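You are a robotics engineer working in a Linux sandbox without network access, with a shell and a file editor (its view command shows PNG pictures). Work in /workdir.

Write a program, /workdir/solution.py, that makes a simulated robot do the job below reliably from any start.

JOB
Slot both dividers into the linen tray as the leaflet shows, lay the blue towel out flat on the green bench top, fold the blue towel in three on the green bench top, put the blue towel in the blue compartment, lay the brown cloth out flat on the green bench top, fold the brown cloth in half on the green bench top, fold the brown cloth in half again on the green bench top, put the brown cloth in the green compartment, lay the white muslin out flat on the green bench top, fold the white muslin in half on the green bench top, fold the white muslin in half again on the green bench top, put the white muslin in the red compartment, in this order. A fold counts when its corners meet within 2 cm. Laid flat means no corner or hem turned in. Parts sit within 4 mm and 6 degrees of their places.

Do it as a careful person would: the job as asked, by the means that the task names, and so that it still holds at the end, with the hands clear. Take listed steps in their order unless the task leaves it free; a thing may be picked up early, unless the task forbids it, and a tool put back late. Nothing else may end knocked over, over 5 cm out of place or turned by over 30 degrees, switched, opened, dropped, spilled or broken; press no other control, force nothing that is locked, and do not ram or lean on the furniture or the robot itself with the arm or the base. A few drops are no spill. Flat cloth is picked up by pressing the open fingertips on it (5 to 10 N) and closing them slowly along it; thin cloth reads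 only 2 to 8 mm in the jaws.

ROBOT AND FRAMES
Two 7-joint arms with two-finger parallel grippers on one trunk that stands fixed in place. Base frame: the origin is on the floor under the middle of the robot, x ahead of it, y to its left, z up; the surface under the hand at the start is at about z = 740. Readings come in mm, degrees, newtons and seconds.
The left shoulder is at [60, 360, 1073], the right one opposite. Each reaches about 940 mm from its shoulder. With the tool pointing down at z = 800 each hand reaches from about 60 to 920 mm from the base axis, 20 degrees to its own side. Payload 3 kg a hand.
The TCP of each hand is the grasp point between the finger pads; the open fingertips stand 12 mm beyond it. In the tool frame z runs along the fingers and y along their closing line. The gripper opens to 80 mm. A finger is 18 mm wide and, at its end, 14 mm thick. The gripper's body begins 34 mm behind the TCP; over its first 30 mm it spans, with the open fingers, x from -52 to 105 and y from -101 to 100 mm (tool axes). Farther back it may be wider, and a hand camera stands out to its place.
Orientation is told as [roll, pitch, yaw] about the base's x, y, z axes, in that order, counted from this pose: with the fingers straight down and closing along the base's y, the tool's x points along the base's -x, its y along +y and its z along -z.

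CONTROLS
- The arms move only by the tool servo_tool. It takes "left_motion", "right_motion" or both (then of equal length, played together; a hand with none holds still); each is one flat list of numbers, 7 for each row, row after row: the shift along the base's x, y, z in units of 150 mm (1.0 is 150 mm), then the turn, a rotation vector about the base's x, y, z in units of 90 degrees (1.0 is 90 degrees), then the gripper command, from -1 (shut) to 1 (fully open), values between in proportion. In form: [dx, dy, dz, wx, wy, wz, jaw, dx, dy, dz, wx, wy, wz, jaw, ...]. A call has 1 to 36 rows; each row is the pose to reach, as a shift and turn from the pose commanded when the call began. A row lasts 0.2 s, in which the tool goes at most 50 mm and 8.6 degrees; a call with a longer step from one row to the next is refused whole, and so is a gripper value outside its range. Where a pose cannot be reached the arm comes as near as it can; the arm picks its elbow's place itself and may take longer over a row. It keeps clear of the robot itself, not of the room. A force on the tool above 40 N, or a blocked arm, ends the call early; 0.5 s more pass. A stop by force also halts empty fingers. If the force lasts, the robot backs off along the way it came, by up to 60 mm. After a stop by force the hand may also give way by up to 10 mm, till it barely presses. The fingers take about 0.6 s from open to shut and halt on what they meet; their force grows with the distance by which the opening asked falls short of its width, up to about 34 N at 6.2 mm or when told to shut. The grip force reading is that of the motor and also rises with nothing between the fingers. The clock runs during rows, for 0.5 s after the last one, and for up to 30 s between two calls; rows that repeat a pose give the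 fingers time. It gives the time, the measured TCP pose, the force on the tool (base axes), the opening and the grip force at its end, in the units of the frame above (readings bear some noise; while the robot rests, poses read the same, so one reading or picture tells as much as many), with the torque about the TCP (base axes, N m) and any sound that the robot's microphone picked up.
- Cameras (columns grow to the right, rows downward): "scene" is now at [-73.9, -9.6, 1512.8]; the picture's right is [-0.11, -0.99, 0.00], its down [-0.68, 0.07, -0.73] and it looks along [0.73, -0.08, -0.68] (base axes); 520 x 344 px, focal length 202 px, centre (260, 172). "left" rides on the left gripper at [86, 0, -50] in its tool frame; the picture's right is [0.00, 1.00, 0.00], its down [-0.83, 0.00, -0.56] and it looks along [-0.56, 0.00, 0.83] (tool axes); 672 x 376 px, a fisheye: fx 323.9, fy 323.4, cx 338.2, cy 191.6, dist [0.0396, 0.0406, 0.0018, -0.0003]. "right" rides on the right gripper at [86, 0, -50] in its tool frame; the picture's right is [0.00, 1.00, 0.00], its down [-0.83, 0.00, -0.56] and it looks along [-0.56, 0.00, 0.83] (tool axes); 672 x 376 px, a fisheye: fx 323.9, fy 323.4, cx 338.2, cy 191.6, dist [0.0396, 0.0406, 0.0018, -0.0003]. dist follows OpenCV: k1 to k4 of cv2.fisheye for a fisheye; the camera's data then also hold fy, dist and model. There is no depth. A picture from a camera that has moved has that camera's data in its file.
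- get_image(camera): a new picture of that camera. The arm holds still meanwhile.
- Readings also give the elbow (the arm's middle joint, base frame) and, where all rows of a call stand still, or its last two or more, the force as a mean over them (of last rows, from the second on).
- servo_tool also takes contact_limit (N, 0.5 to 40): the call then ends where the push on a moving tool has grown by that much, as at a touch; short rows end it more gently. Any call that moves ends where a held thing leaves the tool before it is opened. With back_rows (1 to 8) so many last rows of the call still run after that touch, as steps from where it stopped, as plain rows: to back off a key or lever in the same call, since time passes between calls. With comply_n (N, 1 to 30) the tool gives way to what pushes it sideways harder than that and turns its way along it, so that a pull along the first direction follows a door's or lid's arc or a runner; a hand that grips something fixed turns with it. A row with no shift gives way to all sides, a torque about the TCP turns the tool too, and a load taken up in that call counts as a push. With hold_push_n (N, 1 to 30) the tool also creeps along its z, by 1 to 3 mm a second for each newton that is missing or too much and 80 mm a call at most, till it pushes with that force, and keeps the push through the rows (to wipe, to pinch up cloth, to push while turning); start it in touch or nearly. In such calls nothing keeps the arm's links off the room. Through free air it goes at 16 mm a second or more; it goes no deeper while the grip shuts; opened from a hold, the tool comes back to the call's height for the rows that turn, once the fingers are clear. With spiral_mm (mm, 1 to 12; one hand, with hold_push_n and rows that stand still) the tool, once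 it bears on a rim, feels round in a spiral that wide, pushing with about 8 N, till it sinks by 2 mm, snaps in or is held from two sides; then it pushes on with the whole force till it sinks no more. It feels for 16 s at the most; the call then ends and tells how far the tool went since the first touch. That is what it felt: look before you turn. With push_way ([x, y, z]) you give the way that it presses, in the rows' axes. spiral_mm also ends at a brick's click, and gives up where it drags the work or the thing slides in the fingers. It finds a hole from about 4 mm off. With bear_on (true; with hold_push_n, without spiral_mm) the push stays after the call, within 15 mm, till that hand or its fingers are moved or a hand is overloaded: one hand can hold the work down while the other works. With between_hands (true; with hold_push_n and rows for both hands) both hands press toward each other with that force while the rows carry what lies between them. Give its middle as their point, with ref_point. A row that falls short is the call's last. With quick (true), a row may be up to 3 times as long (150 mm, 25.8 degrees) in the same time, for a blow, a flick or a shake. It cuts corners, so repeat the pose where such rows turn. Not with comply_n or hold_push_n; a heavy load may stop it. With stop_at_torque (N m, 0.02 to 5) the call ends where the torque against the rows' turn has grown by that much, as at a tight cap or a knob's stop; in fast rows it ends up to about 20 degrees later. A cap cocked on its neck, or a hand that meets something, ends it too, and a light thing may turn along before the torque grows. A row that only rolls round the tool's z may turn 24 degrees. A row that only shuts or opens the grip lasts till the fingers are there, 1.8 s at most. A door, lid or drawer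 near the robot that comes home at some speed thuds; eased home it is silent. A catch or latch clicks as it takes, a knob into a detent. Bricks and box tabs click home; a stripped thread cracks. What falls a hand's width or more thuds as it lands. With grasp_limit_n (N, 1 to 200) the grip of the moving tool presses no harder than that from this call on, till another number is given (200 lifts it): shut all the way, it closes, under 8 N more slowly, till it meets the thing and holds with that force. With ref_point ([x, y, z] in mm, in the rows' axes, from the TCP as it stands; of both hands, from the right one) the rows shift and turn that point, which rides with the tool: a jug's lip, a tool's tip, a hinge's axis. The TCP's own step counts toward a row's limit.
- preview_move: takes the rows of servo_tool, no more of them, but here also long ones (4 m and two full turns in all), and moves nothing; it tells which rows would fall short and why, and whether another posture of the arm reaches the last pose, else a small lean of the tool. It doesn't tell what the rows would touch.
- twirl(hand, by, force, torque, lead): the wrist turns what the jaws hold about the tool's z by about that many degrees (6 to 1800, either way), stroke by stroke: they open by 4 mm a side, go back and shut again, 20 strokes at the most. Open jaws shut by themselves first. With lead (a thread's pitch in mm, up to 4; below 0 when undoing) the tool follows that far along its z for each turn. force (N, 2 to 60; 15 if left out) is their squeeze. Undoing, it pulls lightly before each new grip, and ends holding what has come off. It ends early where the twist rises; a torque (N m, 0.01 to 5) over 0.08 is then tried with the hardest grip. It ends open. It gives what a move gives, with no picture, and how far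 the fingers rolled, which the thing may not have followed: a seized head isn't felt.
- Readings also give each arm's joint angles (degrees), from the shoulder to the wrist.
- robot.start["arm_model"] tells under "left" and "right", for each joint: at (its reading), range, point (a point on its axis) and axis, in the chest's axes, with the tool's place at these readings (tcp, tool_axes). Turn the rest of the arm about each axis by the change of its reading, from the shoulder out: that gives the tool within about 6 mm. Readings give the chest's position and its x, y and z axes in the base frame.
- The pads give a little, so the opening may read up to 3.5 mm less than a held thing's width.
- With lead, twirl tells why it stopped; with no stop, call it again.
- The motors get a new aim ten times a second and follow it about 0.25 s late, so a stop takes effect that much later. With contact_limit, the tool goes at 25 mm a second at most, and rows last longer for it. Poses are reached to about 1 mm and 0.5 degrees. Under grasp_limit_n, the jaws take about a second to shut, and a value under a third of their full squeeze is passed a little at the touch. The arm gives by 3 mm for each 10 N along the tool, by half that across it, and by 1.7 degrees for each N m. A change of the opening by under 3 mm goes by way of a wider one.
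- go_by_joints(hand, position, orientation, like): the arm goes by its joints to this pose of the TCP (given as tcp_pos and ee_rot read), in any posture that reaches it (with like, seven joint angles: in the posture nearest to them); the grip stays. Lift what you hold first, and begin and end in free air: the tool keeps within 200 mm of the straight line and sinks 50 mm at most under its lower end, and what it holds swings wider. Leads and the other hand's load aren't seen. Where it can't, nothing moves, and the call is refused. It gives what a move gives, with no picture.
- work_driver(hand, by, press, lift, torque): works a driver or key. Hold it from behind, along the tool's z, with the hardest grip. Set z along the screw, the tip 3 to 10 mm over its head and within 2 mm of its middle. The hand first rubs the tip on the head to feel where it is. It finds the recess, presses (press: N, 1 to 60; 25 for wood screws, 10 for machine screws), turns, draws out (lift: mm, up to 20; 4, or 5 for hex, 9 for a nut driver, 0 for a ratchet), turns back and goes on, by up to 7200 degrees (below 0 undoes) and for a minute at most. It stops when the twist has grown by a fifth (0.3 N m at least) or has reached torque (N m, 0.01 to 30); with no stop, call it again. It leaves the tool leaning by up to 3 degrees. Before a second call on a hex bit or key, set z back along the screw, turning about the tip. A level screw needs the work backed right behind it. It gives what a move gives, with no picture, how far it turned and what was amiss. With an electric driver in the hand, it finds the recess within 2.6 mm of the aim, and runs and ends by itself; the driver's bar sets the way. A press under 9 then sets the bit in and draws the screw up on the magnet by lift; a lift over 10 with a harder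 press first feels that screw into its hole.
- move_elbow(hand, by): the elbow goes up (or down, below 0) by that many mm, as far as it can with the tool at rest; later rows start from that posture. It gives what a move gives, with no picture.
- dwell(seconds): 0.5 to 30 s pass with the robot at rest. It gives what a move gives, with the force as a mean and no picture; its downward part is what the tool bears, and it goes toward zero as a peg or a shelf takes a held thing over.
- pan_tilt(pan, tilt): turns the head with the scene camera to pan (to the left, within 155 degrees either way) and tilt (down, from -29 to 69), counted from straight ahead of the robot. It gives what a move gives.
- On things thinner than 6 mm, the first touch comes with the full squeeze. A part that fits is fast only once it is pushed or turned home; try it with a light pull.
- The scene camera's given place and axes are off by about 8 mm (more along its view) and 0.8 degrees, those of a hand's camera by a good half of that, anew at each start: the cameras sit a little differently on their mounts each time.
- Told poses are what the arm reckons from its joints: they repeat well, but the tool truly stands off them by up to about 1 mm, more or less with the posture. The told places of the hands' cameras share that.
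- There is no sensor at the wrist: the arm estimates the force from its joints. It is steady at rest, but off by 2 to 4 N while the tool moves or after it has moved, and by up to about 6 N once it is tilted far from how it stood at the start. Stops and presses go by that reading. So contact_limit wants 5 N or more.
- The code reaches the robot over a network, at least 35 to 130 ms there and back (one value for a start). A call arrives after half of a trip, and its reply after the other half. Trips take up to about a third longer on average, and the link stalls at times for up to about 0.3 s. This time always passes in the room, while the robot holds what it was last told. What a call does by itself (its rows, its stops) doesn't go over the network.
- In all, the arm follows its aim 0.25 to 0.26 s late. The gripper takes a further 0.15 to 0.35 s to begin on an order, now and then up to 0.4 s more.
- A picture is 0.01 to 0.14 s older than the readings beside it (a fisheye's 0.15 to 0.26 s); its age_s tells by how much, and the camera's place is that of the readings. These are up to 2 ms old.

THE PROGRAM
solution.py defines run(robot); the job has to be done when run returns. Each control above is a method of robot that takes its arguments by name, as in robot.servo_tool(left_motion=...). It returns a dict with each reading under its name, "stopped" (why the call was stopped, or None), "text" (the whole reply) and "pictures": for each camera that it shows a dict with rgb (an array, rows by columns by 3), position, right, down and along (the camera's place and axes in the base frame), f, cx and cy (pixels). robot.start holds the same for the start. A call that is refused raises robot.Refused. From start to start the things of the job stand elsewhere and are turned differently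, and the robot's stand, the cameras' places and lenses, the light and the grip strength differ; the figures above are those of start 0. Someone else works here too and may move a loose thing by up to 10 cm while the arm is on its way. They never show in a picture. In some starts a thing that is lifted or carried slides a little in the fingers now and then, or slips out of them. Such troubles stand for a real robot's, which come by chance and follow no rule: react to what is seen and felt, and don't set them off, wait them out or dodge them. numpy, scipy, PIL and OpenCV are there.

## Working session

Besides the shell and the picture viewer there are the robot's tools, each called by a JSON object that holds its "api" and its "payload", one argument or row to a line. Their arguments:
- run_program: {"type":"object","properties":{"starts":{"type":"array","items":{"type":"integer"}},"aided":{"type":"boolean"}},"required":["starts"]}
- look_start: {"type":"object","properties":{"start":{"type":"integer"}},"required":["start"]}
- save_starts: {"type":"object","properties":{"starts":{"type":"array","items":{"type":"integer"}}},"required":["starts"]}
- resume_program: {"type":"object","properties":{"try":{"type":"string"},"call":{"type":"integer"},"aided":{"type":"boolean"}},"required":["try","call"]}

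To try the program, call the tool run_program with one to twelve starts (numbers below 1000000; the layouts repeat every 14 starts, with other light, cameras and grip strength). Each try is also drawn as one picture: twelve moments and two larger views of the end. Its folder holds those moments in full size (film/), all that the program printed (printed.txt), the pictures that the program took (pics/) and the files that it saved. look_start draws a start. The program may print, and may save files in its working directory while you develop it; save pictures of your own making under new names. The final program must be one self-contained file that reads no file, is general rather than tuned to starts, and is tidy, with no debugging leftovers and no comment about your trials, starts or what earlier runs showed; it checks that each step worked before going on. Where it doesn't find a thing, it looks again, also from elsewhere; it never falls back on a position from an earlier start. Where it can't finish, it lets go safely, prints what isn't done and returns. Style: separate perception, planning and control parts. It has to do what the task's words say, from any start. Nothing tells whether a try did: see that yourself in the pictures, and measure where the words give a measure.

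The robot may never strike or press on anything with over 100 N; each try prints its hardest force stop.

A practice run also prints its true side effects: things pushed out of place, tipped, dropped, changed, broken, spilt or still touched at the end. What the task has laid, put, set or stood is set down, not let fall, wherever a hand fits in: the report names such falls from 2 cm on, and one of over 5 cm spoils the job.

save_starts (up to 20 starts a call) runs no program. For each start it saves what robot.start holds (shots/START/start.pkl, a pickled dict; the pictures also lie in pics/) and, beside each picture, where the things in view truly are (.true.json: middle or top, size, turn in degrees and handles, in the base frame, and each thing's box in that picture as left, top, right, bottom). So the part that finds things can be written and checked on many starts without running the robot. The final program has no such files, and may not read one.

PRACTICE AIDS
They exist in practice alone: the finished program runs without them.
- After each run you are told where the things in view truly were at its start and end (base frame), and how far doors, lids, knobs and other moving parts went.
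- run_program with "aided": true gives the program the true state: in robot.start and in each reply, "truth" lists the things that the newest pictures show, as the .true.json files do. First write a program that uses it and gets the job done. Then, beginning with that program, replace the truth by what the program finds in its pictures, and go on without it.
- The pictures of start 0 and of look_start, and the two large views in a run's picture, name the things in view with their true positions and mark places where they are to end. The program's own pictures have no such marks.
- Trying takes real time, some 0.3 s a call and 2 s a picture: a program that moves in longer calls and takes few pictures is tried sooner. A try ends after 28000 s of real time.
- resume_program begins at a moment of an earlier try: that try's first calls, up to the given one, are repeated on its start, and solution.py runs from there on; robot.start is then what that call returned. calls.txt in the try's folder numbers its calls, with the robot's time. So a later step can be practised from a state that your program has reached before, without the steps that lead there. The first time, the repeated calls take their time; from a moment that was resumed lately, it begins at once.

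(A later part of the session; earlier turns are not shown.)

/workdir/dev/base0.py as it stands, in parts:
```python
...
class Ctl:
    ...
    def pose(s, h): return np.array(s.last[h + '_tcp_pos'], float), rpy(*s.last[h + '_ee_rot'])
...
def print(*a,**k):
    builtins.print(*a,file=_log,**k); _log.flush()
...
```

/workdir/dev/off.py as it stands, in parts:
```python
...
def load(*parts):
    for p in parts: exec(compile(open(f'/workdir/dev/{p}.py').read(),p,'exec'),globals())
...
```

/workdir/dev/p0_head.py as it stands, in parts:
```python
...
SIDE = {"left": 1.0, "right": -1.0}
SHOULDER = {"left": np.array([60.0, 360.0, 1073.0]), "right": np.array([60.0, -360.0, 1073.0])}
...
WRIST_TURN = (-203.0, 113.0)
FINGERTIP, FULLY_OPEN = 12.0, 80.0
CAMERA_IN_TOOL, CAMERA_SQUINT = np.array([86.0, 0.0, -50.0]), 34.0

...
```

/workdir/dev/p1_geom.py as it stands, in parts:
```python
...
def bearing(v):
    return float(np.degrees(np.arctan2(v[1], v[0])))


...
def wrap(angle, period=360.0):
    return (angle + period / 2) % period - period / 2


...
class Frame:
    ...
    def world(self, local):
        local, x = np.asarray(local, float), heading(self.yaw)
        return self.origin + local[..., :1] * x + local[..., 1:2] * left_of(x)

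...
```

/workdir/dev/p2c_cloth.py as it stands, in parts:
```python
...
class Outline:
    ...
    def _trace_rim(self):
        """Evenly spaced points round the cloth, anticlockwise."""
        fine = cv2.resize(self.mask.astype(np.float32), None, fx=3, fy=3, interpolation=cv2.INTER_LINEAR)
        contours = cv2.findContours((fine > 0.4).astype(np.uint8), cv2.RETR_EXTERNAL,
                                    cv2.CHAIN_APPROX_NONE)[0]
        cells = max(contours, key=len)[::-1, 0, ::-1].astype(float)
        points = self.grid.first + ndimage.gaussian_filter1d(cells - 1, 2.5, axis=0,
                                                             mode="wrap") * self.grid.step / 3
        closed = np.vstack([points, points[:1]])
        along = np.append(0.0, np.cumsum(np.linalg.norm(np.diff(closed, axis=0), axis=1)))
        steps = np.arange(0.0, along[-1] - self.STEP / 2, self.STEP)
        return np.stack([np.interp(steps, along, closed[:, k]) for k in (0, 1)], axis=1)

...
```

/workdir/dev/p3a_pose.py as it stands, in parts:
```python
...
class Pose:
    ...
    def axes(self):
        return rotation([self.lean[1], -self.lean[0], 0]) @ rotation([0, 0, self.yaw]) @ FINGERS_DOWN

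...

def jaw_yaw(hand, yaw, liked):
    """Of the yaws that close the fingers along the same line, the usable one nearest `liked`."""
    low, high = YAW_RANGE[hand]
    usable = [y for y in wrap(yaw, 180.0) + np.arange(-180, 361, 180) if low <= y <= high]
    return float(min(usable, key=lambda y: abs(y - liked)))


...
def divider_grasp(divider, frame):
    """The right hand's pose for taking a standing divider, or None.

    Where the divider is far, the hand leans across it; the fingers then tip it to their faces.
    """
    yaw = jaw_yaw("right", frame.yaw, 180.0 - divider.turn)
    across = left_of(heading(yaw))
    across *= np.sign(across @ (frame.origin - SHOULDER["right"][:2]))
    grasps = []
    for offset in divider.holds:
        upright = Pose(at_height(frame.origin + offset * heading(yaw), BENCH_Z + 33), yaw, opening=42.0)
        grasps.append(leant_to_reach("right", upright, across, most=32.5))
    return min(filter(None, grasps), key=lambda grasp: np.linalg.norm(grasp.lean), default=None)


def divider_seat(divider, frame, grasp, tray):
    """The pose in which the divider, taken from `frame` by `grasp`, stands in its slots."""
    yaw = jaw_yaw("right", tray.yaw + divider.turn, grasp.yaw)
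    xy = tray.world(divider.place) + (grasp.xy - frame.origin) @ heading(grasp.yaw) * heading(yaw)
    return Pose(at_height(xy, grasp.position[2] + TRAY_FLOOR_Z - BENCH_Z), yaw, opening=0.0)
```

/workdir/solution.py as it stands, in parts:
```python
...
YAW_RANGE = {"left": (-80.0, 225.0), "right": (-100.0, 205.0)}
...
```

View /workdir/v/m.png

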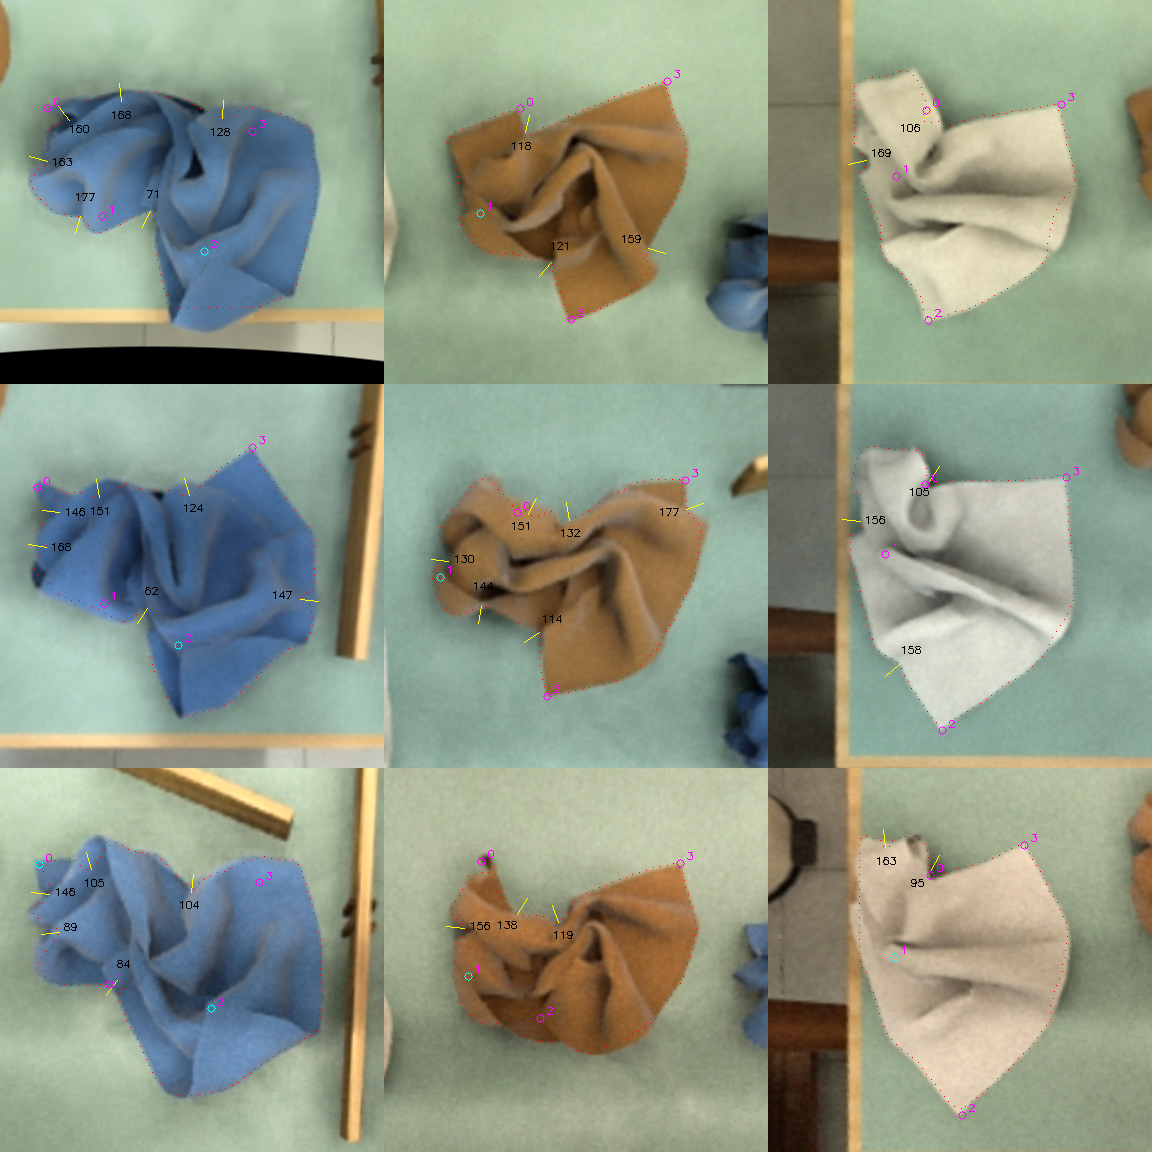

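```bash
cd /workdir; python3 - <<'E'
p='/workdir/dev/p2c_cloth.py'; s=open(p).read()
s=s.replace('max(contours, key=len)[::-1, 0, ::-1]','max(contours, key=len)[:, 0, ::-1]')
open(p,'w').write(s)
p='/workdir/dev/p3a_pose.py'; s=open(p).read()
s=s.replace('''def jaw_yaw(hand, yaw, liked):
    """Of the yaws that close the fingers along the same line, the usable one nearest `liked`."""
    low, high = YAW_RANGE[hand]
    usable = [y for y in wrap(yaw, 180.0) + np.arange(-180, 361, 180) if low <= y <= high]
    return float(min(usable, key=lambda y: abs(y - liked)))
''','''def yaw_range(hand, xy):
    """The least and the greatest yaw that the wrist allows at a place."""
    return np.sort(bearing(xy - SHOULDER[hand][:2]) + SIDE[hand] * np.array(WRIST_TURN))


def jaw_yaws(hand, xy, yaw):
    """The usable yaws that close the fingers along the same line as `yaw`."""
    low, high = yaw_range(hand, xy)
    return [float(y) for y in wrap(yaw, 180.0) + np.arange(-360, 361, 180) if low <= y <= high]


def jaw_yaw(hand, xy, yaw, liked):
    return min(jaw_yaws(hand, xy, yaw), key=lambda y: abs(y - liked))


def underside(pose):
    """The corners of the gripper's body on the fingers' side."""
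    return pose.position + np.array(GRIPPER_UNDERSIDE) @ pose.axes.T
''')
s=s.replace('jaw_yaw("right", frame.yaw, 180.0 - divider.turn)','jaw_yaw("right", frame.origin, frame.yaw, 180.0 - divider.turn)')
s=s.replace('jaw_yaw("right", tray.yaw + divider.turn, grasp.yaw)','jaw_yaw("right", tray.world(divider.place), tray.yaw + divider.turn, grasp.yaw)')
open(p,'w').write(s)
p='/workdir/dev/p0_head.py'; s=open(p).read()
s=s.replace('CAMERA_IN_TOOL,','GRIPPER_UNDERSIDE = [(x, y, -34.0) for x, half in ((-52, 60), (0, 101), (105, 60)) for y in (-half, half)]\nCAMERA_IN_TOOL,',1)
open(p,'w').write(s)
E
python3 - <<'E'
import pickle
for i in range(14):
    s=pickle.load(open(f'/workdir/shots/{i}/start.pkl','rb')); print(i,s['left_tcp_pos'],s['right_tcp_pos'])
E
python3 dev/t_seg.py | head -40; grep -n "tray\|fine\|rough\|sunk\|SEAT" runs/010_start3/log.txt | cut -c1-200 | head -20
```

```text
0 [500.5, 125.8, 997.0] [556.0, -313.5, 999.5]
1 [649.6, 164.5, 1000.7] [511.7, -316.3, 982.3]
2 [479.3, 75.6, 1009.7] [404.2, -340.2, 1070.6]
3 [406.3, 58.1, 1051.4] [525.0, -394.8, 1043.4]
4 [554.2, 154.3, 1045.2] [499.8, -418.4, 1063.7]
5 [605.7, 121.4, 1035.8] [418.2, -320.5, 1022.6]
6 [549.4, 37.2, 1001.3] [452.3, -315.4, 1060.7]
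7 [477.4, 80.9, 1016.3] [304.3, -701.3, 1028.7]
8 [623.3, 107.9, 1078.8] [458.8, -360.7, 1039.7]
9 [582.6, 138.3, 1039.2] [604.2, -330.5, 1042.3]
10 [481.6, 61.6, 1020.2] [471.5, -300.4, 1063.3]
11 [532.2, 137.7, 1083.0] [554.6, -419.2, 985.6]
12 [480.0, 70.7, 989.9] [488.6, -364.0, 1050.4]
13 [406.4, 56.1, 1046.5] [571.4, -366.0, 1076.3]
011_start10 blue towel 29640.0 0.19363975524902344
    [ 556. -269.] 126 1.4 (82.0, 40.0) 0.078 1.8 81
    [ 686. -284.] 122 2.3 (34.0, 70.0) 0.098 0.3 50
    [ 708. -233.] 148 0.8 (28.0, 46.0) 0.09 1.1 20
    [ 721. -139.] 160 2.5 (22.0, 46.0) 0.205 2.3 78
    [710. -85.] 143 2.8 (16.0, 28.0) 0.13 3.6 23
    [690. -65.] 137 2.0 (28.0, 22.0) 0.172 2.0 18
    [645. -50.] 100 2.3 (34.0, 22.0) 0.158 0.2 63
    [620. -71.] 153 1.8 (22.0, 28.0) 0.116 0.0 38
    [ 604. -106.] 121 0.3 (46.0, 22.0) 0.09 0.0 14
    [ 544. -164.] 105 1.2 (82.0, 52.0) 0.16 7.0 53
011_start10 brown cloth 24652.0 0.13625478744506836
    [664.   2.] 137 0.7 (22.0, 40.0) 0.143 1.6 74
    [824. -10.] 90 1.2 (94.0, 58.0) 0.054 0.0 5
    [800. 112.] 108 2.0 (58.0, 22.0) 0.121 0.5 5
    [777. 168.] 88 2.8 (40.0, 58.0) 0.063 2.4 66
    [703. 156.] 129 2.1 (28.0, 22.0) 0.183 1.5 19
    [684. 139.] 127 2.7 (58.0, 34.0) 0.258 0.9 31
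    [629.  65.] 88 2.9 (58.0, 52.0) 0.064 0.2 3
011_start10 white muslin 25176.0 0.13358020782470703
    [642. 236.] 136 1.2 (46.0, 64.0) 0.086 4.6 110
    [705. 211.] 130 1.6 (64.0, 34.0) 0.166 4.9 68
    [772. 227.] 93 1.3 (82.0, 64.0) 0.023 0.0 5
    [800. 352.] 105 3.0 (40.0, 28.0) 0.024 4.1 38
    [789. 394.] 97 2.2 (52.0, 46.0) 0.089 8.2 63
    [739. 395.] 172 2.7 (16.0, 52.0) 0.11 10.3 45
    [710. 390.] 166 2.8 (46.0, 16.0) 0.139 8.5 31
    [650. 372.] 138 1.3 (52.0, 28.0) 0.209 9.0 64
    [596. 334.] 102 2.4 (58.0, 28.0) 0.043 0.1 4
011_start4 blue towel 31152.0 0.14331865310668945
    [ 626. -302.] 97 4.4 (22.0, 52.0) 0.107 0.2 112
    [ 665. -305.] 157 1.2 (40.0, 16.0) 0.069 0.0 125
    [ 703. -304.] 141 1.1 (88.0, 40.0) 0.073 0.0 92
    [ 776. -250.] 90 1.4 (64.0, 88.0) 0.061 0.2 4
    [ 748. -149.] 145 0.8 (28.0, 52.0) 0.179 5.6 75
    [742. -85.] 87 3.8 (22.0, 46.0) 0.137 6.0 11
    [713. -77.] 156 3.3 (22.0, 22.0) 0.136 5.4 32
    [680. -71.] 116 2.4 (40.0, 22.0) 0.159 4.1 65
    [655. -93.] 154 0.2 (58.0, 34.0) 0.141 4.2 38
    [ 634. -148.] 128 1.4 (22.0, 64.0) 0.228 1.0 24
9:[ 16    18s w   41] rough Frame(origin=array([ 768.5, -333. ]), yaw=np.float64(2.0))
11:[ 18    21s w   44] tray Frame(origin=array([ 757.6, -573.7]), yaw=np.float64(0.013073466223637885)) {'centre': [756.0, -575.0, 760.0], 'yaw': -90.0, 'tilt': 0}
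13:[ 20    22s w   49] fine Frame(origin=array([ 762.5, -333. ]), yaw=np.float64(2.859012922305685)) {'centre': [763.0, -334.0, 761.0], 'yaw': -87.0, 'tilt': 0}
20:[ 26    36s w   72] sunk [-0.5  0.3 13.4]
27:[ 32    62s w  137] tray Frame(origin=array([ 759.2, -572.5]), yaw=np.float64(-0.05171234837929855)) {'centre': [758.0, -573.0, 760.0], 'yaw': -90.0, 'tilt': 0}
28:[ 32    62s w  137] SEATED {'centre': [759.0, -573.0, 767.0], 'yaw': -90.0, 'tilt': 0}
31:[ 35    67s w  146] rough Frame(origin=array([ 890., -213.]), yaw=np.float64(-64.0))
33:[ 37    69s w  150] tray Frame(origin=array([ 759. , -571.8]), yaw=np.float64(-0.05977642473849798)) {'centre': [758.0, -573.0, 760.0], 'yaw': -90.0, 'tilt': 0}
35:[ 39    71s w  155] fine Frame(origin=array([ 890.7, -215.1]), yaw=np.float64(-63.26552121246422)) {'centre': [890.0, -216.0, 761.0], 'yaw': 27.0, 'tilt': 0}
42:[ 45    85s w  186] sunk [ 0.8 -0.7 -0.4]
46:[ 49    90s w  196] tray Frame(origin=array([ 760.7, -572.5]), yaw=np.float64(-0.12930265690601403)) {'centre': [759.0, -573.0, 760.0], 'yaw': -90.0, 'tilt': 0}
47:[ 49    90s w  196] SEATED {'centre': [759.0, -481.0, 767.0], 'yaw': 0.0, 'tilt': 0}
```

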